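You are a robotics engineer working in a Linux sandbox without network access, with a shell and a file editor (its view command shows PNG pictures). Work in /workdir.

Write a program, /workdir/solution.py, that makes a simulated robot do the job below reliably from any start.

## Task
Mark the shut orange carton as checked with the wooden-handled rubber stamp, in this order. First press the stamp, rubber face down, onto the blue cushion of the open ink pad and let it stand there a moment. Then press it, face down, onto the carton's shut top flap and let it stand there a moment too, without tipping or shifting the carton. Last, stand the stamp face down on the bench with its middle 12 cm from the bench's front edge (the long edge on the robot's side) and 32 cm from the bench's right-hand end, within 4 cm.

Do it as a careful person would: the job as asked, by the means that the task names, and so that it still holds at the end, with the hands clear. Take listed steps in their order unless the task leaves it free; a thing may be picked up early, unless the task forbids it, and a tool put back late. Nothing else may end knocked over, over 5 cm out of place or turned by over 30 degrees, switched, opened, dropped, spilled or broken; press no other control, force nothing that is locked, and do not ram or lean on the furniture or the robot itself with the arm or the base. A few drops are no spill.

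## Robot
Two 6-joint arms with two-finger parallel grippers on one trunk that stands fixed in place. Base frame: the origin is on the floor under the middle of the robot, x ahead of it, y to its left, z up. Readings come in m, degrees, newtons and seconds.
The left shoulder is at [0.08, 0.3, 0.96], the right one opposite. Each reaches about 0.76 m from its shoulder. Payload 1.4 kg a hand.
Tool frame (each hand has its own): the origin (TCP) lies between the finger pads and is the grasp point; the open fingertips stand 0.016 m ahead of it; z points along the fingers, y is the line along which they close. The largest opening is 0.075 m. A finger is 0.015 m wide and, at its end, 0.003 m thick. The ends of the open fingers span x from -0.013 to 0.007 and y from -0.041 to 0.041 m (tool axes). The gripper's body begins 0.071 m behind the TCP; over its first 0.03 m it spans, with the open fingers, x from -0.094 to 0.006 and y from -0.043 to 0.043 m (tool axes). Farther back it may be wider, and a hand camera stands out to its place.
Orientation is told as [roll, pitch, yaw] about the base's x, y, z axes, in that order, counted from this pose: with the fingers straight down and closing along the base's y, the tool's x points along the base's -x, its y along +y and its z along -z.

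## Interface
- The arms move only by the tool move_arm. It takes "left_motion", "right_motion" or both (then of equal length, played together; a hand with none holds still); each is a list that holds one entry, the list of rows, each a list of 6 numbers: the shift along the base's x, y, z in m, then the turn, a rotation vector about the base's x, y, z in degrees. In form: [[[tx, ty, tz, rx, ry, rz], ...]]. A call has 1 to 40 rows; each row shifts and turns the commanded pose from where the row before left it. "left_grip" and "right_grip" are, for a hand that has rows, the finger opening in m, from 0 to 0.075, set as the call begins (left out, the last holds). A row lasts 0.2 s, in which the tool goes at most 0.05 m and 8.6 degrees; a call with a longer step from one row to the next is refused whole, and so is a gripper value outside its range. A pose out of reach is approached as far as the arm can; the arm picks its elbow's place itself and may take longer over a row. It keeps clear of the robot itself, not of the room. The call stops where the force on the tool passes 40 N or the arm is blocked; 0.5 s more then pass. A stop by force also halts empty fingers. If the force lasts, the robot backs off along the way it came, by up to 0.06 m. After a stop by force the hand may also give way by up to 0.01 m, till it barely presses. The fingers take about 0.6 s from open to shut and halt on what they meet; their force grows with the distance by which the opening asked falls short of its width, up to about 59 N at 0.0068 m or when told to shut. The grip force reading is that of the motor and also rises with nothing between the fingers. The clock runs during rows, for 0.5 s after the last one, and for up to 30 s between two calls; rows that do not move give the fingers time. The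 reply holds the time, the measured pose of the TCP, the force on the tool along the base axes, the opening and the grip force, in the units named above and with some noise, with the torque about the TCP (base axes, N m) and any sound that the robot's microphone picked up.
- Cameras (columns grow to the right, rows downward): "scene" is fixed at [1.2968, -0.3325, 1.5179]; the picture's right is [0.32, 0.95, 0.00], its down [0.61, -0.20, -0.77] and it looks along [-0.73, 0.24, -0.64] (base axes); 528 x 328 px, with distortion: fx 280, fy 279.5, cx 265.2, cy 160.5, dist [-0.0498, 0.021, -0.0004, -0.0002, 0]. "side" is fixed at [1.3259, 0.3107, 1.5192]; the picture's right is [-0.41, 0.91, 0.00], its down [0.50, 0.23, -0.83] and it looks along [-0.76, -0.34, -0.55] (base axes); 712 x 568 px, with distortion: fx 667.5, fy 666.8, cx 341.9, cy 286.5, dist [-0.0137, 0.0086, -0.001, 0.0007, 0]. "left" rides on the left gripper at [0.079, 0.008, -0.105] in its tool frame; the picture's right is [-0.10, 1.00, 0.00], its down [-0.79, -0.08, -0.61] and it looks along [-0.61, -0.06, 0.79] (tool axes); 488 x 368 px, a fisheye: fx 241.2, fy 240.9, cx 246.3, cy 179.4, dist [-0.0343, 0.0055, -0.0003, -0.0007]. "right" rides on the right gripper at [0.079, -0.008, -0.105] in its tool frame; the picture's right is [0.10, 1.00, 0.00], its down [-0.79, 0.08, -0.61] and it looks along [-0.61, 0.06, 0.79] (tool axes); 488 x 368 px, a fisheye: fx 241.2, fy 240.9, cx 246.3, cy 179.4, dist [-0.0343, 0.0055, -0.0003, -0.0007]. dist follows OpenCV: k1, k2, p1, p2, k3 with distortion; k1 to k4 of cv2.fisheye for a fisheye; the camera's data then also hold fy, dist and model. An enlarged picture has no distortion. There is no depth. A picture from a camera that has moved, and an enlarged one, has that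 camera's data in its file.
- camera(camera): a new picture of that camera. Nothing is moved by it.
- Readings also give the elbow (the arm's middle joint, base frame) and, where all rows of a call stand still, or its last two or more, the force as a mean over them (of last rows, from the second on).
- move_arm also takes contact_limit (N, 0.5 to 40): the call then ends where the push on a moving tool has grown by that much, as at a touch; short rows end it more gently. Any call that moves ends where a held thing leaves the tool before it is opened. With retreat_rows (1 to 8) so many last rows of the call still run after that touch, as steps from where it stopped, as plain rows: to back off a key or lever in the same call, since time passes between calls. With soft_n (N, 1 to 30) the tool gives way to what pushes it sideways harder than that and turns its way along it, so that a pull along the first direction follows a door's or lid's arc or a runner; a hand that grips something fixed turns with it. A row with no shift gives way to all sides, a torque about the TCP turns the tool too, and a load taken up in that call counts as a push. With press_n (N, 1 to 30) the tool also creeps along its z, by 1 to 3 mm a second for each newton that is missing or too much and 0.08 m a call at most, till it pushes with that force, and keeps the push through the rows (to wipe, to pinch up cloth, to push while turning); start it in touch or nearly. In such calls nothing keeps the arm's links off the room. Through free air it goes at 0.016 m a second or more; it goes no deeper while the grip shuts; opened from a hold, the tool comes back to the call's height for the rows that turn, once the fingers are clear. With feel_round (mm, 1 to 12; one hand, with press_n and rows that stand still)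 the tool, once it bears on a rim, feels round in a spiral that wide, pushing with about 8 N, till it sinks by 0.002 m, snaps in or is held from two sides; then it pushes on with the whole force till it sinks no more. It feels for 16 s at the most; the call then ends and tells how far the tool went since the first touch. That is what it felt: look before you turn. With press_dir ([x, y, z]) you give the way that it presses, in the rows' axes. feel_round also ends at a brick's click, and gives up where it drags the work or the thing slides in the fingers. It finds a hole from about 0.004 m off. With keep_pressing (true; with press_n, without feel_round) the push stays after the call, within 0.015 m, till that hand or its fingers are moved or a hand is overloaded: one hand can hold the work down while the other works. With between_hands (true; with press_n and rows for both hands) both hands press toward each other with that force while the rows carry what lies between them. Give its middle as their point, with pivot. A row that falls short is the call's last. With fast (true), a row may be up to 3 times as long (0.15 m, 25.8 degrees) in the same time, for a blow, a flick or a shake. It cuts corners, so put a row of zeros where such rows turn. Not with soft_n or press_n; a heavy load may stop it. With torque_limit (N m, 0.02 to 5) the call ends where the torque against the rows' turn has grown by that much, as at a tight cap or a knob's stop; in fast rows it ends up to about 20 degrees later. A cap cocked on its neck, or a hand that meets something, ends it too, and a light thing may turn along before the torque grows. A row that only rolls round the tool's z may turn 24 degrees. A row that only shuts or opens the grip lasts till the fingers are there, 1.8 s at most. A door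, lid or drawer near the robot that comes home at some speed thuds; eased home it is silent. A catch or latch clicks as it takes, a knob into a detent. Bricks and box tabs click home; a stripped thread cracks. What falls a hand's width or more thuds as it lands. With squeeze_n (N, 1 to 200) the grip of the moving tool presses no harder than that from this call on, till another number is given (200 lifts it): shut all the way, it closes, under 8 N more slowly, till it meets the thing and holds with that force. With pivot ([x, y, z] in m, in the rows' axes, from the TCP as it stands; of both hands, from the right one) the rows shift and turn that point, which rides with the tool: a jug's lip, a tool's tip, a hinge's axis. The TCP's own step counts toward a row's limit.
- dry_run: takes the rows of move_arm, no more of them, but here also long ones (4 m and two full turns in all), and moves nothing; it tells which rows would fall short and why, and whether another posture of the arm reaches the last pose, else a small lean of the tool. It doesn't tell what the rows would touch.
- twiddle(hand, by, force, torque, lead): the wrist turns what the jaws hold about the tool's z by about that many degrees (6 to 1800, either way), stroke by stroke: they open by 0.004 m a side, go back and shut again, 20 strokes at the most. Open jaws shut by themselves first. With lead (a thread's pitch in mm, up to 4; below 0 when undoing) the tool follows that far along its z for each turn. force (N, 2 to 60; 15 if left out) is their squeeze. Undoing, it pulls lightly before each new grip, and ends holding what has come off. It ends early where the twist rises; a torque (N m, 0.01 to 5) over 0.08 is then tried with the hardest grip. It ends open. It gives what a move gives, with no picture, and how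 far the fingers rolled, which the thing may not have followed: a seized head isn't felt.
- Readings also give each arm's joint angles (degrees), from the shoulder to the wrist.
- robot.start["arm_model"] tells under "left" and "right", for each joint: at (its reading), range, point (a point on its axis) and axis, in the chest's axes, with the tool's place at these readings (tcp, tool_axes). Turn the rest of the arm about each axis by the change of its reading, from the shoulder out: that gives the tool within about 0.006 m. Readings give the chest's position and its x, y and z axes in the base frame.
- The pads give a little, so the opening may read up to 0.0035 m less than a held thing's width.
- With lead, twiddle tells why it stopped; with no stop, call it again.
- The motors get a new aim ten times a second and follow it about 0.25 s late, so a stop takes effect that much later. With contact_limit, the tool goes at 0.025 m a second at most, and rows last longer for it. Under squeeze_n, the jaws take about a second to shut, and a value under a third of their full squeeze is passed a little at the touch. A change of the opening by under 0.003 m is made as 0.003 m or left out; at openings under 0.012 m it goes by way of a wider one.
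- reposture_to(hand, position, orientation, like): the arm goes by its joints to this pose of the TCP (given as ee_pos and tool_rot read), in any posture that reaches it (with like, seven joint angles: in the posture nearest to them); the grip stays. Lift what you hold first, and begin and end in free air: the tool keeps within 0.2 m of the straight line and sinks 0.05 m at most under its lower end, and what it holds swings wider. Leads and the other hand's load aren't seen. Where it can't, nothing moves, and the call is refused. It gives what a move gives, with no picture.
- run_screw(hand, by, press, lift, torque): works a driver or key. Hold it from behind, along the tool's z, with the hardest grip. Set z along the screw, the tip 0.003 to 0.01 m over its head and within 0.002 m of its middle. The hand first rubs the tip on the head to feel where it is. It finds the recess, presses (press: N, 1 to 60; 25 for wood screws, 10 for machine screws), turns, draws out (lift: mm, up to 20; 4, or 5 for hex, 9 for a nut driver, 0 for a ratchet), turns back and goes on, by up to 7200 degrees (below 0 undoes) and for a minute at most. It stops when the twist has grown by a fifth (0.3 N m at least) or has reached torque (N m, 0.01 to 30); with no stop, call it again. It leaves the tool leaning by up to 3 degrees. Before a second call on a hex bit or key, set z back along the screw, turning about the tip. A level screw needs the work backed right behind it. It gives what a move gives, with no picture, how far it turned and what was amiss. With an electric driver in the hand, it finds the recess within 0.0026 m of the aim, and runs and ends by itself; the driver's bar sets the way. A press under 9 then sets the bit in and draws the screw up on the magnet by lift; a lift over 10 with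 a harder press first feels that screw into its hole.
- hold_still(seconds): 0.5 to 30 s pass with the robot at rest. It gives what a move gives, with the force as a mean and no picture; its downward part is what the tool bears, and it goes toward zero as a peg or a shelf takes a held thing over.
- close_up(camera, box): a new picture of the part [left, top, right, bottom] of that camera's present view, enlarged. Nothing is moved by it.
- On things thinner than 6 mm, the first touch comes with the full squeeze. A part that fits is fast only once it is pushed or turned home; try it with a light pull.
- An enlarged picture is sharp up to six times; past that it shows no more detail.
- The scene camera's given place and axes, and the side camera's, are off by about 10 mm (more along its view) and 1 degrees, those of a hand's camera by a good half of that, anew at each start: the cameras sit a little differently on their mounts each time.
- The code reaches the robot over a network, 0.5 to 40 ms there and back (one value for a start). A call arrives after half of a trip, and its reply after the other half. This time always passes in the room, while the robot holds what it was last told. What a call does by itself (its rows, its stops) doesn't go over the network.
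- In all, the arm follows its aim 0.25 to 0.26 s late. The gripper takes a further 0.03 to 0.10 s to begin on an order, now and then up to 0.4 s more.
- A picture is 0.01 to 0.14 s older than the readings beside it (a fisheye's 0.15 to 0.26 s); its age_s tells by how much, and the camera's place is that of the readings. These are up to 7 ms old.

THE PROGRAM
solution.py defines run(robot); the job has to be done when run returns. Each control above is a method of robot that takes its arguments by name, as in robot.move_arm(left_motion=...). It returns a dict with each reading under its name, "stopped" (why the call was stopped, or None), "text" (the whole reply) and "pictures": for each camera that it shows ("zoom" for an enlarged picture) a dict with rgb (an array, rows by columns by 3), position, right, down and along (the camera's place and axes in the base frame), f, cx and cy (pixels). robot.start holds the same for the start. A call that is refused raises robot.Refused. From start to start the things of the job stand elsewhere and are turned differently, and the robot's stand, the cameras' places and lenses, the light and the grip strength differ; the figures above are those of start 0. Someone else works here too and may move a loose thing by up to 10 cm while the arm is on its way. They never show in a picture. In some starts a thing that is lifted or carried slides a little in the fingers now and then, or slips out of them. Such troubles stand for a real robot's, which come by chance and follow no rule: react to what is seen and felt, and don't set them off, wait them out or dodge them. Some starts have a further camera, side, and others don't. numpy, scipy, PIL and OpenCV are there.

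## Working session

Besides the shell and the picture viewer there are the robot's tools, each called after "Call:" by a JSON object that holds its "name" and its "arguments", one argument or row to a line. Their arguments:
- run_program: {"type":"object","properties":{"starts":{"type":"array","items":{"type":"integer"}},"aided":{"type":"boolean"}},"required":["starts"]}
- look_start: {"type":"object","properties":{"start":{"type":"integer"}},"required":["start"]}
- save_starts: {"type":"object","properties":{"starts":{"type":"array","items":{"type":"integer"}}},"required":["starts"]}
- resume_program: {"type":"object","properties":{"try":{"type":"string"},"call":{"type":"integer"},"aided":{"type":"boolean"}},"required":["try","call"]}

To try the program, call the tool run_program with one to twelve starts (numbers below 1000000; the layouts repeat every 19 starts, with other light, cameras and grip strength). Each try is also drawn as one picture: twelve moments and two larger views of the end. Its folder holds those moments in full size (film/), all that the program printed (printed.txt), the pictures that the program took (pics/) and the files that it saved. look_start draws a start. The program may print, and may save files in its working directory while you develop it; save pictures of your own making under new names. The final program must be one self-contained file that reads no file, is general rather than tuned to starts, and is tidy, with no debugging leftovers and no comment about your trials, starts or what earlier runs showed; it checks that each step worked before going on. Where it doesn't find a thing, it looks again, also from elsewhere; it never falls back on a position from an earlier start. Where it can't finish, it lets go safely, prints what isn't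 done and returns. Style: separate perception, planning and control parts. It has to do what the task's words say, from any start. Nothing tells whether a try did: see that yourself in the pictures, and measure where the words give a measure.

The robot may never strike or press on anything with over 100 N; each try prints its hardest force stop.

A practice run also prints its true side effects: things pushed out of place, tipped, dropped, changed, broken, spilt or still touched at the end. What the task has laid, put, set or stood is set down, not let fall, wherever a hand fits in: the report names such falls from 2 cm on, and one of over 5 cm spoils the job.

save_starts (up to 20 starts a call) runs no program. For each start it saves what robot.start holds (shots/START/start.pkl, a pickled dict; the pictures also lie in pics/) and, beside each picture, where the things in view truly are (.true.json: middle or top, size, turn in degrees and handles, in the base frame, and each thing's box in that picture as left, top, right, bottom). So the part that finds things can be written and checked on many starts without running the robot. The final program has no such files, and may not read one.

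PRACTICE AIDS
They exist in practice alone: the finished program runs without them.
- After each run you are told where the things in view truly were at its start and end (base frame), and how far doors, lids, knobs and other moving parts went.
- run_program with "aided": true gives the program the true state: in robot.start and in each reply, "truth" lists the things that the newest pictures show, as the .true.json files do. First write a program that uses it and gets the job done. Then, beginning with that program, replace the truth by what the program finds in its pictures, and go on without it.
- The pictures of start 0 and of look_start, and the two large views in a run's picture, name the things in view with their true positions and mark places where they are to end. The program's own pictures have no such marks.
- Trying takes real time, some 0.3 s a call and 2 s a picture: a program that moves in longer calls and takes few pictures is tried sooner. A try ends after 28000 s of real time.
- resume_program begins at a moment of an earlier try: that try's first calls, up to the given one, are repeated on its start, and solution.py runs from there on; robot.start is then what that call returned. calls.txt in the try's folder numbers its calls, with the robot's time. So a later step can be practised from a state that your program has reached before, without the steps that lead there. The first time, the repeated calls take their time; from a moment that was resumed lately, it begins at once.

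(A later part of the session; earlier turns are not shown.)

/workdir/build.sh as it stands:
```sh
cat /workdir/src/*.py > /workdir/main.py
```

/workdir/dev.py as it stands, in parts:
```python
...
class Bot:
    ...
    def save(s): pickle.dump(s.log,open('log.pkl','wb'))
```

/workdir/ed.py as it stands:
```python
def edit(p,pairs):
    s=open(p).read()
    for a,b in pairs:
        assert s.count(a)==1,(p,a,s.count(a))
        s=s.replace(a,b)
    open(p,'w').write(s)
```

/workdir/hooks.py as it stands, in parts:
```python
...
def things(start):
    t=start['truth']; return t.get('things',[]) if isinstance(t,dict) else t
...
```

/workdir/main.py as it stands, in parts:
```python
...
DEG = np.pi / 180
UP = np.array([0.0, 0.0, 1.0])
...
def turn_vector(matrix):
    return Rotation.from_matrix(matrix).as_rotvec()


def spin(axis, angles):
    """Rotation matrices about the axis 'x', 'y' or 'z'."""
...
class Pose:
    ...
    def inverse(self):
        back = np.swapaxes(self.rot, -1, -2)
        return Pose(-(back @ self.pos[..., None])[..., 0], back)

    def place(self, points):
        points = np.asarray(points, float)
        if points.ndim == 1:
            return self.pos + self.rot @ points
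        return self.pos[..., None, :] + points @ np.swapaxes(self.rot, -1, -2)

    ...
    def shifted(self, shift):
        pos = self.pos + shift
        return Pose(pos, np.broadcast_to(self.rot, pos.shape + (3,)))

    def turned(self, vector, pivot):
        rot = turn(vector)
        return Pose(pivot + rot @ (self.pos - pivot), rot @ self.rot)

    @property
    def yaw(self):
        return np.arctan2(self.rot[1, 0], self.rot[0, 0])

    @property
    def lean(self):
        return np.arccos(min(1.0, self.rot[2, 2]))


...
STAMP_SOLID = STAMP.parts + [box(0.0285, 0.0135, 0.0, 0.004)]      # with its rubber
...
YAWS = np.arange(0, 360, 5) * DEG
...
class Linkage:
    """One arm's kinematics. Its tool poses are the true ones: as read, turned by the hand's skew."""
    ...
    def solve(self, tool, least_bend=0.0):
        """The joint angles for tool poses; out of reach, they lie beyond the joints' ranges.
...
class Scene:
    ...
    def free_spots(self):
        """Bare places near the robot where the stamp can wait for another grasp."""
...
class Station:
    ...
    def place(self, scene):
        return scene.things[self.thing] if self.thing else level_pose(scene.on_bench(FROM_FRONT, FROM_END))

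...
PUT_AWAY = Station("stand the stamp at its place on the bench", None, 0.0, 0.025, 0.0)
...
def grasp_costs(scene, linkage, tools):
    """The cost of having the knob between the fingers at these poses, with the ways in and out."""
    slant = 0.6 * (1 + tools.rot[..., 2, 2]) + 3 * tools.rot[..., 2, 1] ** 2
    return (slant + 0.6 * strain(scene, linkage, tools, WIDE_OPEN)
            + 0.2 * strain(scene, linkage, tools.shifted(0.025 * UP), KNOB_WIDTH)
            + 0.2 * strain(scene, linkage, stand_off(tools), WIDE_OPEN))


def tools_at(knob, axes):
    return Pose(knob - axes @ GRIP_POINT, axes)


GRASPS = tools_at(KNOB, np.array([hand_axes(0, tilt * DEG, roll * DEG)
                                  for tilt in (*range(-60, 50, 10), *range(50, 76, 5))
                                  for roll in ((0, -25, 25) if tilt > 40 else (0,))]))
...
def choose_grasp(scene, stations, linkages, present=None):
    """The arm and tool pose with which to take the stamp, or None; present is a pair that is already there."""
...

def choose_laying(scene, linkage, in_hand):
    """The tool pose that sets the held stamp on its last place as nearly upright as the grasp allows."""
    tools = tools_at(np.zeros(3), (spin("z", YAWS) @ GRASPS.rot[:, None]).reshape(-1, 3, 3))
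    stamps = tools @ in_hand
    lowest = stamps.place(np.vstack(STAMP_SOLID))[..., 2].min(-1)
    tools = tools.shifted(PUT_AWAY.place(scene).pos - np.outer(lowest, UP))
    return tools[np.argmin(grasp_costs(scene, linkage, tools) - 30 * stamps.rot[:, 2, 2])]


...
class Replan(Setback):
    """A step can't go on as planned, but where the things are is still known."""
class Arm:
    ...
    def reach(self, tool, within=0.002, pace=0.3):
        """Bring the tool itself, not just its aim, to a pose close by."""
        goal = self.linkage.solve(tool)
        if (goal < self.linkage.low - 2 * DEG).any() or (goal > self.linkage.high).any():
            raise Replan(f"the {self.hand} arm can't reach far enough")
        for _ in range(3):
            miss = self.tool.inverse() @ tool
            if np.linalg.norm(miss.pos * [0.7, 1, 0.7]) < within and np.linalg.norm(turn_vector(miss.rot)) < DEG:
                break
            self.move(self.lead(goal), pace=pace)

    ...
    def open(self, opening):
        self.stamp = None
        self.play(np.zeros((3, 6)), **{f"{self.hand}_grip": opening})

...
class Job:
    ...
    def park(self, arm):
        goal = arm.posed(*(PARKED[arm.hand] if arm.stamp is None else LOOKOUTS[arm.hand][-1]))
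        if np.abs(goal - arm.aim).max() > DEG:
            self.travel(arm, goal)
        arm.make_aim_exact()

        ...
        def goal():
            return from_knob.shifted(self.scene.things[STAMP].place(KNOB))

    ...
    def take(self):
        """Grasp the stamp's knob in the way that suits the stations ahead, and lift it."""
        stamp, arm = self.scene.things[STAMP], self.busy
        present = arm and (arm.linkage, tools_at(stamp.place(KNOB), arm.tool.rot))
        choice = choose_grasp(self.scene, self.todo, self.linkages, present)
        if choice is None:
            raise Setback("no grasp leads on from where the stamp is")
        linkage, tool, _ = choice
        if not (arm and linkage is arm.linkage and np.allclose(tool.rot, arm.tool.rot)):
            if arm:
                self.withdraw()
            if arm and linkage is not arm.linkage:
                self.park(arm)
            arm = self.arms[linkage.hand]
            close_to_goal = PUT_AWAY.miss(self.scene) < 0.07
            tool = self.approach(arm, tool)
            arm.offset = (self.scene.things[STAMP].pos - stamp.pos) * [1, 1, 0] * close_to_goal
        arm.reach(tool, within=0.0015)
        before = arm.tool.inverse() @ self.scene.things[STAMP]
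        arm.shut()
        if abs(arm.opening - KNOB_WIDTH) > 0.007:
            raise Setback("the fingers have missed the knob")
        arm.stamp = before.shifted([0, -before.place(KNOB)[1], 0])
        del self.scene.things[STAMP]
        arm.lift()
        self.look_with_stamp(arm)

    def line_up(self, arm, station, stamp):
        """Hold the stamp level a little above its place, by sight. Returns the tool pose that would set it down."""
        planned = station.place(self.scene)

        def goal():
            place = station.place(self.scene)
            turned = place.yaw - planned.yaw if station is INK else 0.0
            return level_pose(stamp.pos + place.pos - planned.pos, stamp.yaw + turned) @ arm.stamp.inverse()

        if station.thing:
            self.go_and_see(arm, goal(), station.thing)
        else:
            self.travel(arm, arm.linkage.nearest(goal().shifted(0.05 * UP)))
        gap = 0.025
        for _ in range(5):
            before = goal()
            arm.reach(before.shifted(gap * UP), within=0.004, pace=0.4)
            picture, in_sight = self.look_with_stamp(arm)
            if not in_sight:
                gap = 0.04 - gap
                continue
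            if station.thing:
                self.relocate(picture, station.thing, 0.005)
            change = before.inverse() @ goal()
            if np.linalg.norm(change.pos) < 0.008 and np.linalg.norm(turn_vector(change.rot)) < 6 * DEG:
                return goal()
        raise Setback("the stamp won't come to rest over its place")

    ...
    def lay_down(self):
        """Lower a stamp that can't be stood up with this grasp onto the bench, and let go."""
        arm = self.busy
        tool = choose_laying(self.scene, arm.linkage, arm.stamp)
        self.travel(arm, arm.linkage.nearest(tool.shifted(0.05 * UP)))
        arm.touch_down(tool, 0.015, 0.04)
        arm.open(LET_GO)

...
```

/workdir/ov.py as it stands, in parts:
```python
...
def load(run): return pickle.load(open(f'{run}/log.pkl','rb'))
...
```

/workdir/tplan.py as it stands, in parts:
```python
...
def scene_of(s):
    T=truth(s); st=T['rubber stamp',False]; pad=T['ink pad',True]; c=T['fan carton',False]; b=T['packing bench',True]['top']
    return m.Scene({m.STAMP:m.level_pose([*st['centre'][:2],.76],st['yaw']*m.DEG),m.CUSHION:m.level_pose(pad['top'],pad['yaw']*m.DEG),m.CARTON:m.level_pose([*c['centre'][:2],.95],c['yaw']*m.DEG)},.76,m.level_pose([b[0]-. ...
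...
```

Call:
{"name": "run_program", "arguments": {
  "starts": [5,0,6,107],
  "aided": true
}}

```text
start 5: the program ran to its end; ended at 267 s after 164 calls; force stops 0; side effects: none; picture: runs/025_start5/film.png
truly, at the start (base frame, m): rubber stamp middle [0.535, 0.061, 0.799], turned 110.0 degrees; ink pad top [0.719, -0.038, 0.774], turned 73.0 degrees; carton flap middle [0.497, -0.16, 0.95], turned to -0.0 degrees (shut 0.0, open 150.0); packing bench top [0.66, 0.0, 0.76], turned -90.0 degrees; fan carton middle [0.5, -0.16, 0.855], turned -90.0 degrees; trim strip middle [0.665, 0.24, 0.801], turned 0.0 degrees; trim strip middle [0.665, 0.415, 0.801], turned 0.0 degrees; finished hand fan middle [0.676, 0.24, 0.783], turned 0.0 degrees; finished hand fan middle [0.676, 0.415, 0.783], turned 0.0 degrees; batch card middle [0.67, -0.17, 0.76], turned -90.0 degrees; fan head middle [0.764, 0.24, 0.788], turned to 0.0 degrees (shut 0.0, open 80.0); fan impeller middle [0.765, 0.408, 0.788], turned to 0.0 degrees (shut 0.0, open 360.0); fan head middle [0.764, 0.415, 0.788], turned to 0.0 degrees (shut 0.0, open 80.0); battery cell middle [0.805, 0.345, 0.792], turned -90.0 degrees; ink pad middle [0.684, -0.028, 0.768], turned 73.0 degrees; battery cell middle [0.832, 0.338, 0.792], turned -90.0 degrees
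truly, at the end (base frame, m): rubber stamp middle [0.427, -0.001, 0.799], turned 59.0 degrees; ink pad top [0.719, -0.039, 0.774], turned 73.0 degrees; carton flap middle [0.497, -0.161, 0.95], turned to -0.0 degrees (shut 0.0, open 150.0); packing bench top [0.66, 0.0, 0.76], turned -90.0 degrees; fan carton middle [0.5, -0.161, 0.855], turned -90.0 degrees
truly, parts that move: carton flap turns from 0 (shut) to 150 (open) degrees: -0 at the start, -0 to -0 on the way, -0 at the end; fan head turns from 0 (shut) to 80 (open) degrees: 0 at the start, 0 to 0 on the way, 0 at the end; fan impeller turns from 0 (shut) to 360 (open) degrees: 0 at the start, 0 to 0 on the way, 0 at the end; fan head turns from 0 (shut) to 80 (open) degrees: 0 at the start, 0 to 0 on the way, 0 at the end; fan head turns from 0 (shut) to 80 (open) degrees: 0 at the start, 0 to 0 on the way, 0 at the end; top pedestal drawer slides from 0 (shut) to 455 (open) mm: 0 at the start, 0 to 0 on the way, 0 at the end
[90] NO PLACING
[106] Setback: the stamp couldn't be stood anywhere with that grasp.
[164] The carton is stamped, and the stamp stands at its place.
[164] END t 266.8 cpu 30.8

start 0: the program ran to its end; ended at 268 s after 164 calls; force stops 0; side effects: none; picture: runs/025_start0/film.png
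truly, at the start (base frame, m): rubber stamp middle [0.396, 0.196, 0.799], turned 32.0 degrees; ink pad top [0.606, 0.03, 0.774], turned -74.0 degrees; carton flap middle [0.447, -0.11, 0.95], turned to -0.0 degrees (shut 0.0, open 150.0); packing bench top [0.61, 0.05, 0.76], turned -90.0 degrees; fan carton middle [0.45, -0.11, 0.855], turned -90.0 degrees; trim strip middle [0.615, 0.29, 0.801], turned 0.0 degrees; finished hand fan middle [0.626, 0.29, 0.783], turned 0.0 degrees; trim strip middle [0.615, 0.465, 0.801], turned 0.0 degrees; finished hand fan middle [0.626, 0.465, 0.783], turned 0.0 degrees; batch card middle [0.62, -0.12, 0.76], turned -90.0 degrees; fan head middle [0.714, 0.29, 0.788], turned to 0.0 degrees (shut 0.0, open 80.0); ink pad middle [0.641, 0.04, 0.768], turned -74.0 degrees; fan head middle [0.714, 0.465, 0.788], turned to 0.0 degrees (shut 0.0, open 80.0); battery cell middle [0.755, 0.395, 0.792], turned -90.0 degrees; battery cell middle [0.782, 0.388, 0.792], turned -90.0 degrees; handle shell middle [0.765, 0.475, 0.766], turned -86.0 degrees
truly, at the end (base frame, m): rubber stamp middle [0.382, 0.047, 0.799], turned -71.0 degrees; ink pad top [0.606, 0.03, 0.774], turned -74.0 degrees; carton flap middle [0.447, -0.11, 0.95], turned to -0.0 degrees (shut 0.0, open 150.0); packing bench top [0.61, 0.05, 0.76], turned -90.0 degrees; fan carton middle [0.45, -0.11, 0.855], turned -90.0 degrees; trim strip middle [0.615, 0.465, 0.801], turned 0.0 degrees
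truly, parts that move: carton flap turns from 0 (shut) to 150 (open) degrees: -0 at the start, -0 to -0 on the way, -0 at the end; fan head turns from 0 (shut) to 80 (open) degrees: 0 at the start, 0 to 0 on the way, 0 at the end; fan head turns from 0 (shut) to 80 (open) degrees: 0 at the start, 0 to 0 on the way, 0 at the end; fan head turns from 0 (shut) to 80 (open) degrees: 0 at the start, 0 to 0 on the way, 0 at the end; fan impeller turns from 0 (shut) to 360 (open) degrees: 0 at the start, 0 to 0 on the way, 0 at the end
[34] NO PLACING
[48] Setback: the stamp couldn't be stood anywhere with that grasp.
[164] The carton is stamped, and the stamp stands at its place.
[164] END t 268.1 cpu 31.9

start 6: the program ran to its end; ended at 184 s after 109 calls; force stops 0; side effects: none; picture: runs/025_start6/film.png
truly, at the start (base frame, m): rubber stamp middle [0.555, 0.186, 0.799], turned 39.0 degrees; ink pad top [0.76, 0.111, 0.774], turned 46.0 degrees; carton flap middle [0.547, -0.11, 0.95], turned to -0.0 degrees (shut 0.0, open 150.0); packing bench top [0.71, 0.05, 0.76], turned -90.0 degrees; fan carton middle [0.55, -0.11, 0.855], turned -90.0 degrees; trim strip middle [0.715, 0.29, 0.801], turned 0.0 degrees; finished hand fan middle [0.726, 0.29, 0.783], turned 0.0 degrees; trim strip middle [0.715, 0.465, 0.801], turned 0.0 degrees; finished hand fan middle [0.726, 0.465, 0.783], turned 0.0 degrees; batch card middle [0.72, -0.12, 0.76], turned -90.0 degrees; ink pad middle [0.734, 0.136, 0.768], turned 46.0 degrees; fan head middle [0.814, 0.29, 0.788], turned to 0.0 degrees (shut 0.0, open 80.0); fan impeller middle [0.815, 0.283, 0.788], turned to 0.0 degrees (shut 0.0, open 360.0)
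truly, at the end (base frame, m): rubber stamp middle [0.489, 0.059, 0.799], turned 13.0 degrees; ink pad top [0.76, 0.111, 0.774], turned 46.0 degrees; carton flap middle [0.548, -0.11, 0.95], turned to -0.0 degrees (shut 0.0, open 150.0); packing bench top [0.71, 0.05, 0.76], turned -90.0 degrees
truly, parts that move: carton flap turns from 0 (shut) to 150 (open) degrees: -0 at the start, -0 to -0 on the way, -0 at the end; fan head turns from 0 (shut) to 80 (open) degrees: 0 at the start, 0 to 0 on the way, 0 at the end; fan impeller turns from 0 (shut) to 360 (open) degrees: 0 at the start, 0 to 0 on the way, 0 at the end; fan impeller turns from 0 (shut) to 360 (open) degrees: 0 at the start, 0 to 0 on the way, 0 at the end; fan head turns from 0 (shut) to 80 (open) degrees: 0 at the start, 0 to 0 on the way, 0 at the end; fan impeller turns from 0 (shut) to 360 (open) degrees: 0 at the start, 0 to 0 on the way, 0 at the end; fan head turns from 0 (shut) to 80 (open) degrees: 0 at the start, 0 to 0 on the way, 0 at the end; top pedestal drawer slides from 0 (shut) to 455 (open) mm: 0 at the start, 0 to 0 on the way, 0 at the end
[109] The carton is stamped, and the stamp stands at its place.
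[109] END t 183.4 cpu 23.3

start 107: the program ran to its end; ended at 187 s after 113 calls; force stops 0; side effects: none; picture: runs/025_start107/film.png
truly, at the start (base frame, m): rubber stamp middle [0.515, 0.198, 0.799], turned -45.0 degrees; ink pad top [0.638, -0.035, 0.774], turned -86.0 degrees; carton flap middle [0.547, -0.16, 0.95], turned to -0.0 degrees (shut 0.0, open 150.0); packing bench top [0.71, 0.0, 0.76], turned -90.0 degrees; fan carton middle [0.55, -0.16, 0.855], turned -90.0 degrees; trim strip middle [0.715, 0.24, 0.801], turned 0.0 degrees; trim strip middle [0.715, 0.415, 0.801], turned 0.0 degrees; finished hand fan middle [0.726, 0.24, 0.783], turned 0.0 degrees; finished hand fan middle [0.726, 0.415, 0.783], turned 0.0 degrees; batch card middle [0.72, -0.17, 0.76], turned -90.0 degrees; ink pad middle [0.674, -0.033, 0.768], turned -86.0 degrees; fan head middle [0.814, 0.24, 0.788], turned to 0.0 degrees (shut 0.0, open 80.0); fan impeller middle [0.815, 0.233, 0.788], turned to 0.0 degrees (shut 0.0, open 360.0); fan impeller middle [0.815, 0.408, 0.788], turned to 0.0 degrees (shut 0.0, open 360.0); fan head middle [0.814, 0.415, 0.788], turned to 0.0 degrees (shut 0.0, open 80.0)
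truly, at the end (base frame, m): rubber stamp middle [0.483, -0.004, 0.799], turned -77.0 degrees; ink pad top [0.638, -0.035, 0.774], turned -86.0 degrees; carton flap middle [0.547, -0.16, 0.95], turned to -0.0 degrees (shut 0.0, open 150.0); packing bench top [0.71, 0.0, 0.76], turned -90.0 degrees
truly, parts that move: carton flap turns from 0 (shut) to 150 (open) degrees: -0 at the start, -0 to -0 on the way, -0 at the end; fan head turns from 0 (shut) to 80 (open) degrees: 0 at the start, 0 to 0 on the way, 0 at the end; fan impeller turns from 0 (shut) to 360 (open) degrees: 0 at the start, 0 to 0 on the way, 0 at the end; fan impeller turns from 0 (shut) to 360 (open) degrees: 0 at the start, 0 to 0 on the way, 0 at the end; fan head turns from 0 (shut) to 80 (open) degrees: 0 at the start, 0 to 0 on the way, 0 at the end; top pedestal drawer slides from 0 (shut) to 455 (open) mm: 0 at the start, 0 to 0 on the way, 0 at the end; fan head turns from 0 (shut) to 80 (open) degrees: 0 at the start, 0 to 0 on the way, 0 at the end; fan impeller turns from 0 (shut) to 360 (open) degrees: 0 at the start, 0 to 0 on the way, 0 at the end
[113] The carton is stamped, and the stamp stands at its place.
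[113] END t 186.6 cpu 22.0
```

```bash
cd /workdir && cut -c1-200 runs/025_start5/trace.txt | sed -n 4,70p | grep -v glance; echo; grep -E "grasp|placing|wait F|bears" runs/025_start6/trace.txt | cut -c1-200; grep -B1 -A1 "wait F" runs/025_start6/trace.txt | grep "track stamp" | cut -c1-200
```

```text
[ 22  36.5] grasp ('left tilt 65 q [ 37.  43. 112. -35. 124.  -4.]', 10.3)
[ 25  48.4]   track stamp d [ 4.1 -8.8  1.3] rot [-1.7 -1.8  0.2] lean 2.4 sc 0.64 | vs truth [ 2.1 -6.  -1.8] yaw -0 truetilt 0 knob [ 49.8 -65.9  30.5]
[ 27  50.4]   track stamp d [ 2.8 -0.4  0.7] rot [-0.7 -0.6 -0.7] lean 0.9 sc 0.73 | vs truth [ 3.8 -5.3 -1.1] yaw -1 truetilt 0 knob [15.1 -8.7 57.8]
[ 29  52.7]   track stamp d [-0.9  1.5  1.5] rot [-0.7  1.1  2.2] lean 1.3 sc 0.79 | vs truth [ 3.4 -3.   0.4] yaw 2 truetilt 0 knob [-6.4  3.6  1. ]
[ 32  58.5]   shut 0.0299 36.1 knob in tool [-6.3  1.   0.4]
[ 34  60.2]   track stamp d [-1.   0.   2.2] rot [ 0.6  0.1 -1. ] lean 2.3 sc 0.65 | vs truth [ 2.4 -3.8  1.9] yaw 0 truetilt 3 knob [-7.4  0.1 -1.8]
[ 34  60.2] placing ('ink the s', array([70.9, -3.3, 77.1]), 'left tilt 65 q [ 27.  78.  37.  -1.  82. -24.]', 10.4)
[ 37  65.7]   track stamp d [-0.1  1.2 -0.5] rot [ 0.6 -0.4 -3.4] lean 0.6 sc 0.68 | vs truth [ 1.3 -3.9  1.3] yaw -3 truetilt 1 knob [-6.7 -0.2 -2.3]
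[ 37  65.7]   track ink pad d [ 3.6 -5.9  3.9] rot [-0.5  0.5 -0.4] lean 0.7 sc 1.0 | vs truth [ 1.3 -5.2  0.9] yaw -0 truetilt None
[ 39  67.8]   track stamp d [ 0.7 -0.3  0. ] rot [-0.1 -0.4 -0.7] lean 0.2 sc 0.69 | vs truth [ 0.6 -8.7  2.6] yaw -4 truetilt 0 knob [-6.9 -0.2 -1.9]
[ 39  67.8]   track ink pad d [-1.5 -3.8  1.9] rot [-0.7  0.4  0. ] lean 0.8 sc 1.0 | vs truth [-0.2 -9.   2.8] yaw -0 truetilt None
[ 44  75.1]   bears False from [708.6 -43.9 781.4] lean 0.7 moved [-0.8 -0.1 -5.5] [-1.3, 1.4, 1.3]
[ 51  84.9]   bears True from [711.7 -44.5 777.1] lean 0.7 moved [-1.2  2.1 -2.8] [5.4, -3.0, 4.9]
[ 53  88.5]   wait F [4.63, -2.41, 5.15] tcp [710.6 -38.9 829.8] w 0.0293
[ 56  94.6]   wait F [1.26, -0.73, 0.41] tcp [711.  -40.1 832.1] w 0.0524
[ 57  94.6]   track stamp d [1.  0.1 0.3] rot [0.2 0.2 1.8] lean 0.3 sc 0.7 | vs truth [ 0.6 -8.7  2.8] yaw -1 truetilt 0 knob [-8.1  0.4 -0.6]
[ 57  94.6] grasp ('left tilt 66 q [ 28.  81.  30.   3.  87. -21.]', 3.5)
[ 62 102.9]   shut 0.0295 35.7 knob in tool [-1.7 -2.6  3.1]
[ 64 104.8]   track stamp d [-1.1  1.8 -3.5] rot [ 0.2  1.  -1.4] lean 3.0 sc 0.65 | vs truth [ 1.2 -7.7  3.4] yaw -2 truetilt 2 knob [-0.5 -0.2  3.1]
[ 64 104.8] placing ('stamp the', array([ 50. , -16. ,  94.7]), 'left tilt 67 q [ 54.  43.  62.  11. 120.  -5.]', 3.0)
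[ 67 110.2]   track stamp d [ 0.1 -0.   0.1] rot [0.6 0.  1.8] lean 2.3 sc 0.65 | vs truth [ 1.9 -4.1  3.1] yaw -0 truetilt 2 knob [-0.9 -0.5  3.5]
[ 67 110.2]   track carton d [ 1.8 -7.2  7.6] rot [-1.2  0.1  0.6] lean 1.2 sc 0.96 | vs truth [ 1.3 -9.4  4.6] yaw 2 truetilt 0
[ 69 112.7]   track stamp d [ 0.2 -0.2 -0. ] rot [-0.  -0.1 -0. ] lean 0.3 sc 0.63 | vs truth [ 0.3 -4.1  3.8] yaw 0 truetilt 1 knob [-1.  -0.6  3.6]
[ 69 112.7]   track carton d [-1.4  4.3  1.3] rot [-1.7  2.  -4.6] lean 2.6 sc 0.98 | vs truth [-3.3 -5.8  6. ] yaw -3 truetilt 0
[ 77 123.1]   bears True from [ 498.9 -161.7  957.9] lean 0.5 moved [-0.2 -0.5 -3.3] [1.6, -2.0, 5.0]
[ 79 127.3]   wait F [-0.86, 2.07, 5.43] tcp [ 495.3 -161.  1016.4] w 0.0295
[ 82 133.4]   wait F [-0.77, 0.88, 0.07] tcp [ 496.1 -159.6 1018.4] w 0.0515
[ 83 133.4]   track stamp d [ 0.9  0.8 -0.3] rot [-0.2  0.9 -0.4] lean 0.9 sc 0.77 | vs truth [ 1.8 -3.8  3.9] yaw -1 truetilt 0 knob [-1.9  0.4  4.2]
[ 83 133.4] grasp ('left tilt 66 q [ 54.  43.  61.  13. 118.  -5.]', 1.7)
[ 88 141.2]   shut 0.0293 34.7 knob in tool [-7.9  1.5  0.4]
[ 90 143.1]   track stamp d [-0.6 -0.1  1.2] rot [1.2 0.7 0.5] lean 1.6 sc 0.65 | vs truth [ 2.3 -3.   4.4] yaw -0 truetilt 1 knob [-9.7 -0.7  0.5]
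[ 90 143.1] NO PLACING
[ 94 153.4]   bears False from [426.4   7.6 774.9] lean 8.2 moved [-3.8  3.9 -5.8] [-0.1, 0.3, 0.8]
[ 99 159.8]   bears False from [427.9   5.8 769.3] lean 7.6 moved [-4.1  2.6 -5.8] [-0.9, 0.5, 3.8]
[105 167.1]   bears True from [426.7   6.8 763.8] lean 7.8 moved [-0.   0.8 -1.4] [-1.0, 0.6, 5.7]
[106 168.4] Setback: the stamp couldn't be stood anywhere with that grasp.
[121 194.9] survey h 0.7576 corner [ 310.7 -319.2] 0.0 {'ink pad': (array([720.3, -35.4]), 73, 0), 'carton': (array([ 502.1, -158.2]), 91, 0), 'stamp': (array([430.1,  14.4]), 64, 0)} [array([ 0.7, -0
[121 194.9] grasp ('left tilt 40 q [ 34.  30. 113.  -1.  77. -13.]', 0.6)
[124 205.4]   track stamp d [-0.4 -9.2  2.8] rot [-2.6 -2.2  2.3] lean 3.4 sc 0.71 | vs truth [-1.8 -4.   0.4] yaw 3 truetilt 0 knob [40.4 -6.8 64.9]
[126 207.0]   track stamp d [ 2.3  0.3 -0. ] rot [-1.2 -0.5 -1.6] lean 1.3 sc 0.67 | vs truth [-0.8 -1.9  0.3] yaw 1 truetilt 0 knob [ 9.4  2.  63.3]
[128 209.5]   track stamp d [-0.5 -4.9 -1. ] rot [-0.6 -0.2 -1. ] lean 0.6 sc 0.66 | vs truth [-1.6 -5.9 -0.6] yaw 0 truetilt 0 knob [-7.3 -2.5  4.8]
[131 215.1]   shut 0.0299 36.8 knob in tool [-6.2  0.   0.8]
[133 217.0]   track stamp d [-0.1 -0.7  0.1] rot [ 0.2  0.4 -0.1] lean 1.8 sc 0.64 | vs truth [-0.2 -6.4 -0.3] yaw 0 truetilt 1 knob [-7.3 -0.2  1.2]
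[133 217.0] placing ('stand the', array([43.1,  0.1, 75.8]), 'left tilt 41 q [ 35.  31. 111.  -0.  76. -14.]', 0.3)
[136 220.7]   track stamp d [-0.3  0.2  0.2] rot [0.4 0.5 0. ] lean 1.0 sc 0.61 | vs truth [-1.1 -6.7 -0. ] yaw 1 truetilt 0 knob [-7.6 -0.2  1.3]
[139 227.9]   bears False from [429.1  -8.2 769.4] lean 0.3 moved [-8.   5.9 -7. ] [-1.1, 2.0, 1.2]
[145 235.4]   bears True from [430.1 -10.3 764.2] lean 0.4 moved [-5.5  3.9 -4.6] [0.2, -0.5, 3.7]
[148 240.4]   wait F [-0.6, 0.24, -0.09] tcp [422.   -0.9 818.2] w 0.0518
[149 240.4]   track stamp d [ 0.6 -0.1 -0.5] rot [-0.5 -0.1 -1.2] lean 0.5 sc 0.68 | vs truth [-1.5 -5.7 -0. ] yaw -0 truetilt 0 knob [-7.8  0.   1. ]
[164 266.8] survey h 0.7587 corner [ 310.7 -319.2] 0.0 {'ink pad': (array([720.8, -36. ]), 73, 0), 'carton': (array([ 502.1, -158.2]), 2, 0), 'stamp': (array([426.9,   2.6]), 60, 0)} [array([ 0.7, -0.
[164 266.8] The carton is stamped, and the stamp stands at its place.
[164 266.8] END t 266.8 cpu 30.8

[ 22  37.0] grasp ('left tilt 65 q [ 10.  38. 128. -53.  76. -35.]', 6.6)
[ 36  64.0] placing ('ink the s', array([76.7, 11.5, 77.6]), 'left tilt 67 q [ 14.  75.  46. -11.  80. -30.]', 6.1)
[ 48  80.3]   bears True from [761.4  96.5 791.3] lean 0.7 moved [ 0.1 -1.1 -2.6] [0.5, -1.1, 4.7]
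[ 50  84.0]   wait F [5.86, -1.43, 4.43] tcp [760.1  98.9 844.9] w 0.0294
[ 53  90.2]   wait F [-2.8, 0.78, 0.94] tcp [760.8  99.9 847.6] w 0.0524
[ 54  90.2] grasp ('left tilt 68 q [ 17.  74.  46. -11.  85. -28.]', 4.9)
[ 60  99.3] placing ('stamp the', array([ 55.6, -10.8,  95.2]), 'left tilt 70 q [ 35.  38.  78.  -7.  65. -33.]', 6.6)
[ 71 117.8]   bears True from [ 548.6 -127.   971.3] lean 0.2 moved [-0.6  0.1 -3. ] [-0.3, 1.3, 3.8]
[ 73 121.9]   wait F [1.15, -0.61, 6.1] tcp [ 548.4 -124.4 1023.6] w 0.0293
[ 76 128.1]   wait F [0.15, 0.26, 0.87] tcp [ 549.3 -124.3 1026.4] w 0.052
[ 77 128.1] grasp ('left tilt 70 q [ 37.  38.  73.  -3.  68. -32.]', 4.2)
[ 81 134.9] placing ('stand the', array([48.7,  4.7, 76.2]), 'left tilt 71 q [ 22.  41. 131. -64.  57. -34.]', 5.7)
[ 90 150.2]   bears True from [487.8  48.6 774.7] lean 0.2 moved [-0.8 -1.3 -2.8] [-1.1, 1.7, 4.4]
[ 93 155.6]   wait F [0.6, -0.08, 0.01] tcp [488.6  51.1 830.4] w 0.052
[ 54  90.2]   track stamp d [ 0.7  0.3 -0.6] rot [1.5 1.2 1.4] lean 2.0 sc 0.77 | vs truth [  0.  -12.9  16.8] yaw 5 truetilt 0 knob [-8.2 -0.8  2.9]
[ 77 128.1]   track stamp d [ 0.5 -0.1 -0.3] rot [ 1.3 -0.5  0.5] lean 1.4 sc 0.81 | vs truth [ -3.6 -15.6  17.6] yaw 3 truetilt 0 knob [-7.3 -0.8  1.5]
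[ 94 155.6]   track stamp d [ 0.3 -0.7 -0.2] rot [ 0.9 -0.5  0.7] lean 1.1 sc 0.82 | vs truth [ -0.7 -12.2  12.7] yaw 3 truetilt 0 knob [-6.4 -1.   1.7]
```

```bash
cd /workdir && ls runs/023_start107/pics | grep png | tr '\n' ' '; grep -v move_arm runs/023_start107/calls.txt | tr '\n' ';'
```

```text
000_left.png 000_right.png 000_scene.png 000_side.png 004_zoom.png 011_zoom.png 016_left.png 018_left.png 022_right.png 024_right.png 027_zoom.png 028_zoom.png 029_zoom.png 032_left.png 035_left.png 037_left.png 043_left.png 044_zoom.png 047_left.png 052_left.png 069_left.png 073_zoom.png 075_left.png 078_left.png 081_left.png 089_left.png 090_zoom.png 092_left.png 097_left.png 118_left.png 122_zoom.png 124_right.png 129_left.png 132_left.png 135_right.png 137_right.png 140_zoom.png 141_zoom.png 142_zoom.png 144_right.png 146_right.png 149_right.png 156_right.png 160_right.png 181_right.png 187_left.png 189_left.png 192_right.png 194_right.png 197_zoom.png 198_zoom.png 3 5.5 s close_up;5 10.6 s reposture_to;8 15.7 s close_up;10 19.6 s reposture_to;12 23.1 s camera;14 24.6 s camera;17 30.9 s camera;19 32.9 s camera;21 36.5 s close_up;22 36.6 s close_up;23 41.6 s close_up;25 46.0 s camera;27 48.7 s camera;29 51.0 s camera;34 58.6 s camera;35 59.6 s close_up;37 63.6 s camera;41 68.7 s camera;51 84.5 s hold_still;54 90.6 s hold_still;55 90.6 s camera;58 95.2 s close_up;60 96.4 s camera;62 98.2 s camera;65 101.7 s camera;71 110.5 s camera;72 112.1 s close_up;74 116.2 s camera;78 121.6 s camera;92 140.1 s hold_still;95 146.2 s hold_still;96 146.2 s camera;99 151.7 s close_up;101 155.9 s camera;105 172.0 s camera;107 173.6 s camera;110 179.9 s camera;112 182.0 s camera;114 185.6 s close_up;115 185.6 s close_up;116 189.5 s close_up;118 193.7 s camera;120 195.3 s camera;122 197.6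 s camera;129 207.4 s camera;132 215.1 s camera;150 239.9 s hold_still;151 239.9 s camera;156 252.1 s camera;158 253.7 s camera;161 260.0 s camera;163 262.1 s camera;165 265.7 s close_up;166 265.7 s close_up;
```

```bash
cd /workdir && python3 - <<'E'
from PIL import Image
fs=['097_left','118_left','122_zoom','124_right','137_right','144_right','146_right','149_right']
W=Image.new('RGB',(488*4,368*2))
for i,f in enumerate(fs):
    im=Image.open(f'runs/023_start107/pics/{f}.png').convert('RGB'); im.thumbnail((488,368)); W.paste(im,(488*(i%4),368*(i//4)))
W.resize((1700,641)).save('/tmp/v107.png')
E
```

```text
(no output)
```

View /tmp/v107.png

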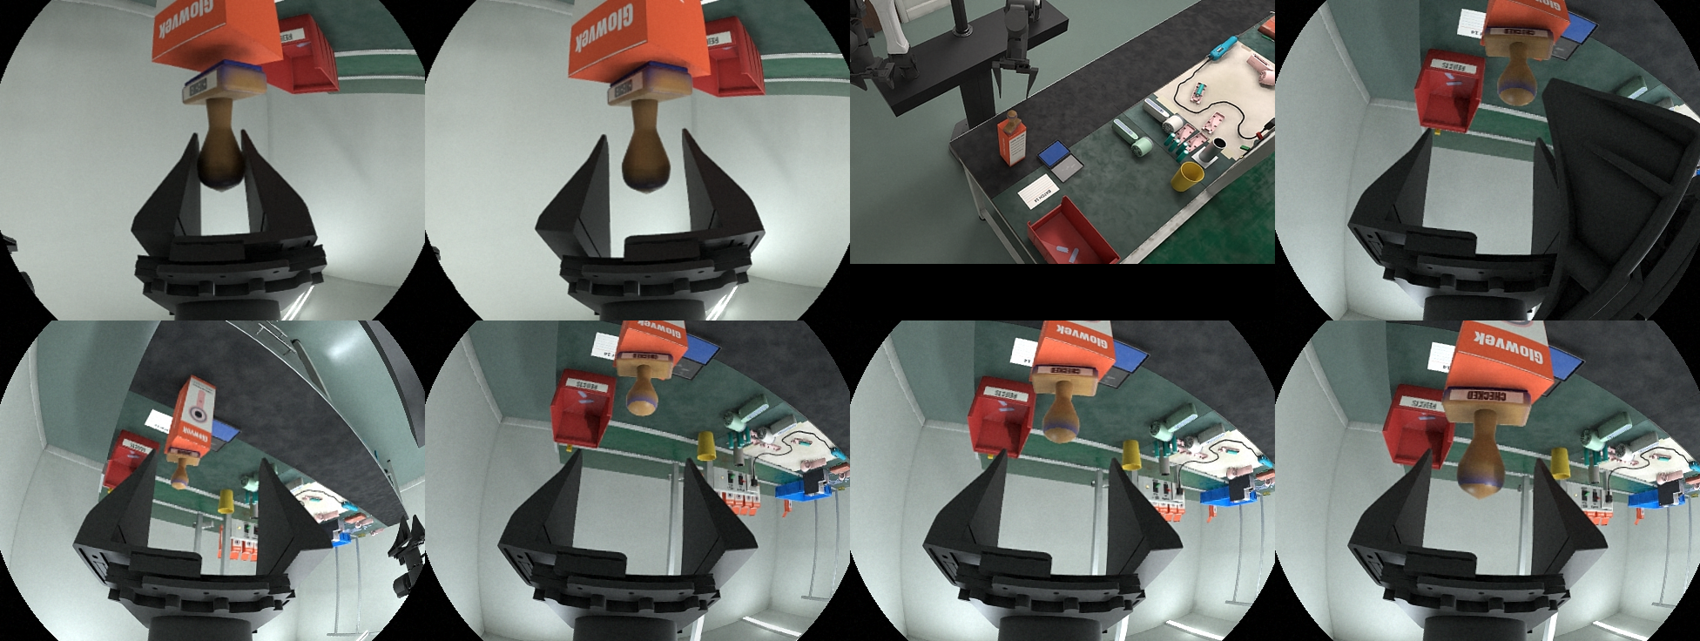

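```bash
cd /workdir && python3 - <<'E'
from ed import edit
edit('src/d_control.py',[
("""        goal = self.linkage.solve(tool)
        if (goal < self.linkage.low - 2 * DEG).any() or (goal > self.linkage.high).any():
            raise Replan(f"the {self.hand} arm can't reach far enough")
""","""        goal = np.clip(self.linkage.solve(tool, 8 * DEG), self.linkage.low, self.linkage.high)
        wanted, tool = tool, self.linkage.tool(goal)
        if np.linalg.norm(tool.pos - wanted.pos) > 0.005:
            raise Replan(f"the {self.hand} arm can't reach far enough")
"""),
("""            if arm and linkage is not arm.linkage:
                self.park(arm)
            arm = self.arms[linkage.hand]
""","""            arm = self.arms[linkage.hand]
            self.park(next(other for other in self.arms.values() if other is not arm))
"""),
("""        tool = choose_laying(self.scene, arm.linkage, arm.stamp)
""","""        spots = self.scene.free_spots() if len(self.todo) > 1 else []
        tool = choose_laying(self.scene, arm.linkage, arm.stamp, spots or [PUT_AWAY.place(self.scene)])
"""),
])
edit('src/c_planning.py',[
('''def choose_laying(scene, linkage, in_hand):
    """The tool pose that sets the held stamp on its last place as nearly upright as the grasp allows."""
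    tools = tools_at(np.zeros(3), (spin("z", YAWS) @ GRASPS.rot[:, None]).reshape(-1, 3, 3))
    stamps = tools @ in_hand
    lowest = stamps.place(np.vstack(STAMP_SOLID))[..., 2].min(-1)
    tools = tools.shifted(PUT_AWAY.place(scene).pos - np.outer(lowest, UP))
    return tools[np.argmin(grasp_costs(scene, linkage, tools) - 30 * stamps.rot[:, 2, 2])]
''','''def choose_laying(scene, linkage, in_hand, spots):
    """The tool pose that sets the held stamp on one of the spots as nearly upright as the grasp allows."""
    tools = tools_at(np.zeros(3), (spin("z", YAWS) @ GRASPS.rot[:, None]).reshape(-1, 3, 3))
    stamps = tools @ in_hand
    lowest = stamps.place(np.vstack(STAMP_SOLID))[..., 2].min(-1)
    tools = tools.shifted(np.array([spot.pos for spot in spots])[:, None] - np.outer(lowest, UP))
    costs = grasp_costs(scene, linkage, tools) + 20 * np.arccos(np.clip(stamps.rot[:, 2, 2], -1, 1))
    return tools[np.unravel_index(costs.argmin(), costs.shape)]
'''),
])
E
sh build.sh; awk 'length>120' main.py
python3 - <<'E'
import main as m, pickle, numpy as np, time
from tplan import scene_of
for s in (0,5,9):
    start=pickle.load(open(f'shots/{s}/start.pkl','rb')); Ls=[m.Linkage(start,h) for h in m.HANDS]
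    sc=scene_of(s); L,t,c=m.choose_grasp(sc,[m.INK,m.MARK,m.PUT_AWAY],Ls)
    ih=t.inverse()@sc.things.pop(m.STAMP)
    for ang in (0,30,-30):
        ih2=ih.turned(np.array([0,ang,0])*m.DEG,m.GRIP_POINT)
        for spots in (sc.free_spots(),[m.PUT_AWAY.place(sc)]):
            t0=time.time(); tool=m.choose_laying(sc,L,ih2,spots); st=tool@ih2
            print(s,ang,len(spots),np.round(st.pos,3),round(st.lean/m.DEG),np.round(L.solve(tool)/m.DEG),round(time.time()-t0,2))
    # round trip of solve/tool
    q=L.solve(t); print(np.linalg.norm(L.tool(q).pos-t.pos), np.abs(L.tool(q).rot-t.rot).max())
E
```

```text
0 0 12 [0. 0. 1.] 0 [  2.  18. 140. -28.  91.   1.] 0.43
0 0 1 [0. 0. 1.] 0 [ 32.  18. 139. -25.  73. -15.] 0.05
0 30 12 [0. 0. 1.] 15 [ 21.  27. 143. -55.  87.  -2.] 0.41
0 30 1 [0. 0. 1.] 15 [ 28.  24. 148. -53.  61. -15.] 0.04
0 -30 12 [0. 0. 1.] 0 [ 15.  18. 122.  20.  90.  -0.] 0.31
0 -30 1 [0. 0. 1.] 0 [ 36.  29. 105.  29.  79. -32.] 0.04
2.7755575615628914e-17 3.065539779304276e-16
5 0 13 [1. 0. 1.] 0 [ 22.  34. 133. -51. 101. -20.] 0.38
5 0 1 [0. 0. 1.] 0 [ 39.  33. 136. -53.  85. -27.] 0.04
5 30 13 [0. 0. 1.] 23 [ 20.  35. 136. -61.  95. -23.] 0.36
5 30 1 [0. 0. 1.] 23 [ 39.  34. 138. -62.  84. -27.] 0.05
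5 -30 13 [0. 0. 1.] 14 [ 41.  15. 144. -27. 102. -15.] 0.39
5 -30 1 [ 0. -0.  1.] 14 [ 41.  28. 123. -21.  91. -24.] 0.05
1.2412670766236366e-16 2.220446049250313e-16
9 0 9 [0. 0. 1.] 0 [-56.  60.  68.  -3.  89.  -0.] 0.21
9 0 1 [ 0. -0.  1.] 0 [-46.  41.  99.   1.  47. -41.] 0.04
9 30 9 [0. 0. 1.] 20 [-56.  57.  80. -22.  89.  -0.] 0.21
9 30 1 [0. 0. 1.] 20 [-48.  40. 110. -23.  44. -29.] 0.04
9 -30 9 [0. 0. 1.] 5 [-46.  55.  60.  45.  90.  -1.] 0.19
9 -30 1 [ 0. -0.  1.] 5 [-34.  52.  65.  45.  98.  24.] 0.04
2.435541875787129e-16 1.371814013794077e-16
```

```bash
cd /workdir && python3 - <<'E'
from ed import edit
edit('src/a_geometry.py',[
("""    @property
    def yaw(self):
""","""    def near(self, other, shift, angle):
        change = self.inverse() @ other
        return np.linalg.norm(change.pos) < shift and np.linalg.norm(turn_vector(change.rot)) < angle

    @property
    def yaw(self):
""")])
edit('src/d_control.py',[
("""        if np.linalg.norm(tool.pos - wanted.pos) > 0.005:
""","""        if not tool.near(wanted, 0.005, 2 * DEG):
"""),
("""            change = before.inverse() @ goal()
            if np.linalg.norm(change.pos) < 0.008 and np.linalg.norm(turn_vector(change.rot)) < 6 * DEG:
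""","""            if before.near(goal(), 0.008, 6 * DEG):
"""),
])
E
sh build.sh; awk 'length>120' main.py; python3 -c "import main"; cat > solution.py <<'E'
import sys; sys.path.insert(0,'/workdir'); from devrun import run
E
```

```text
(no output)
```

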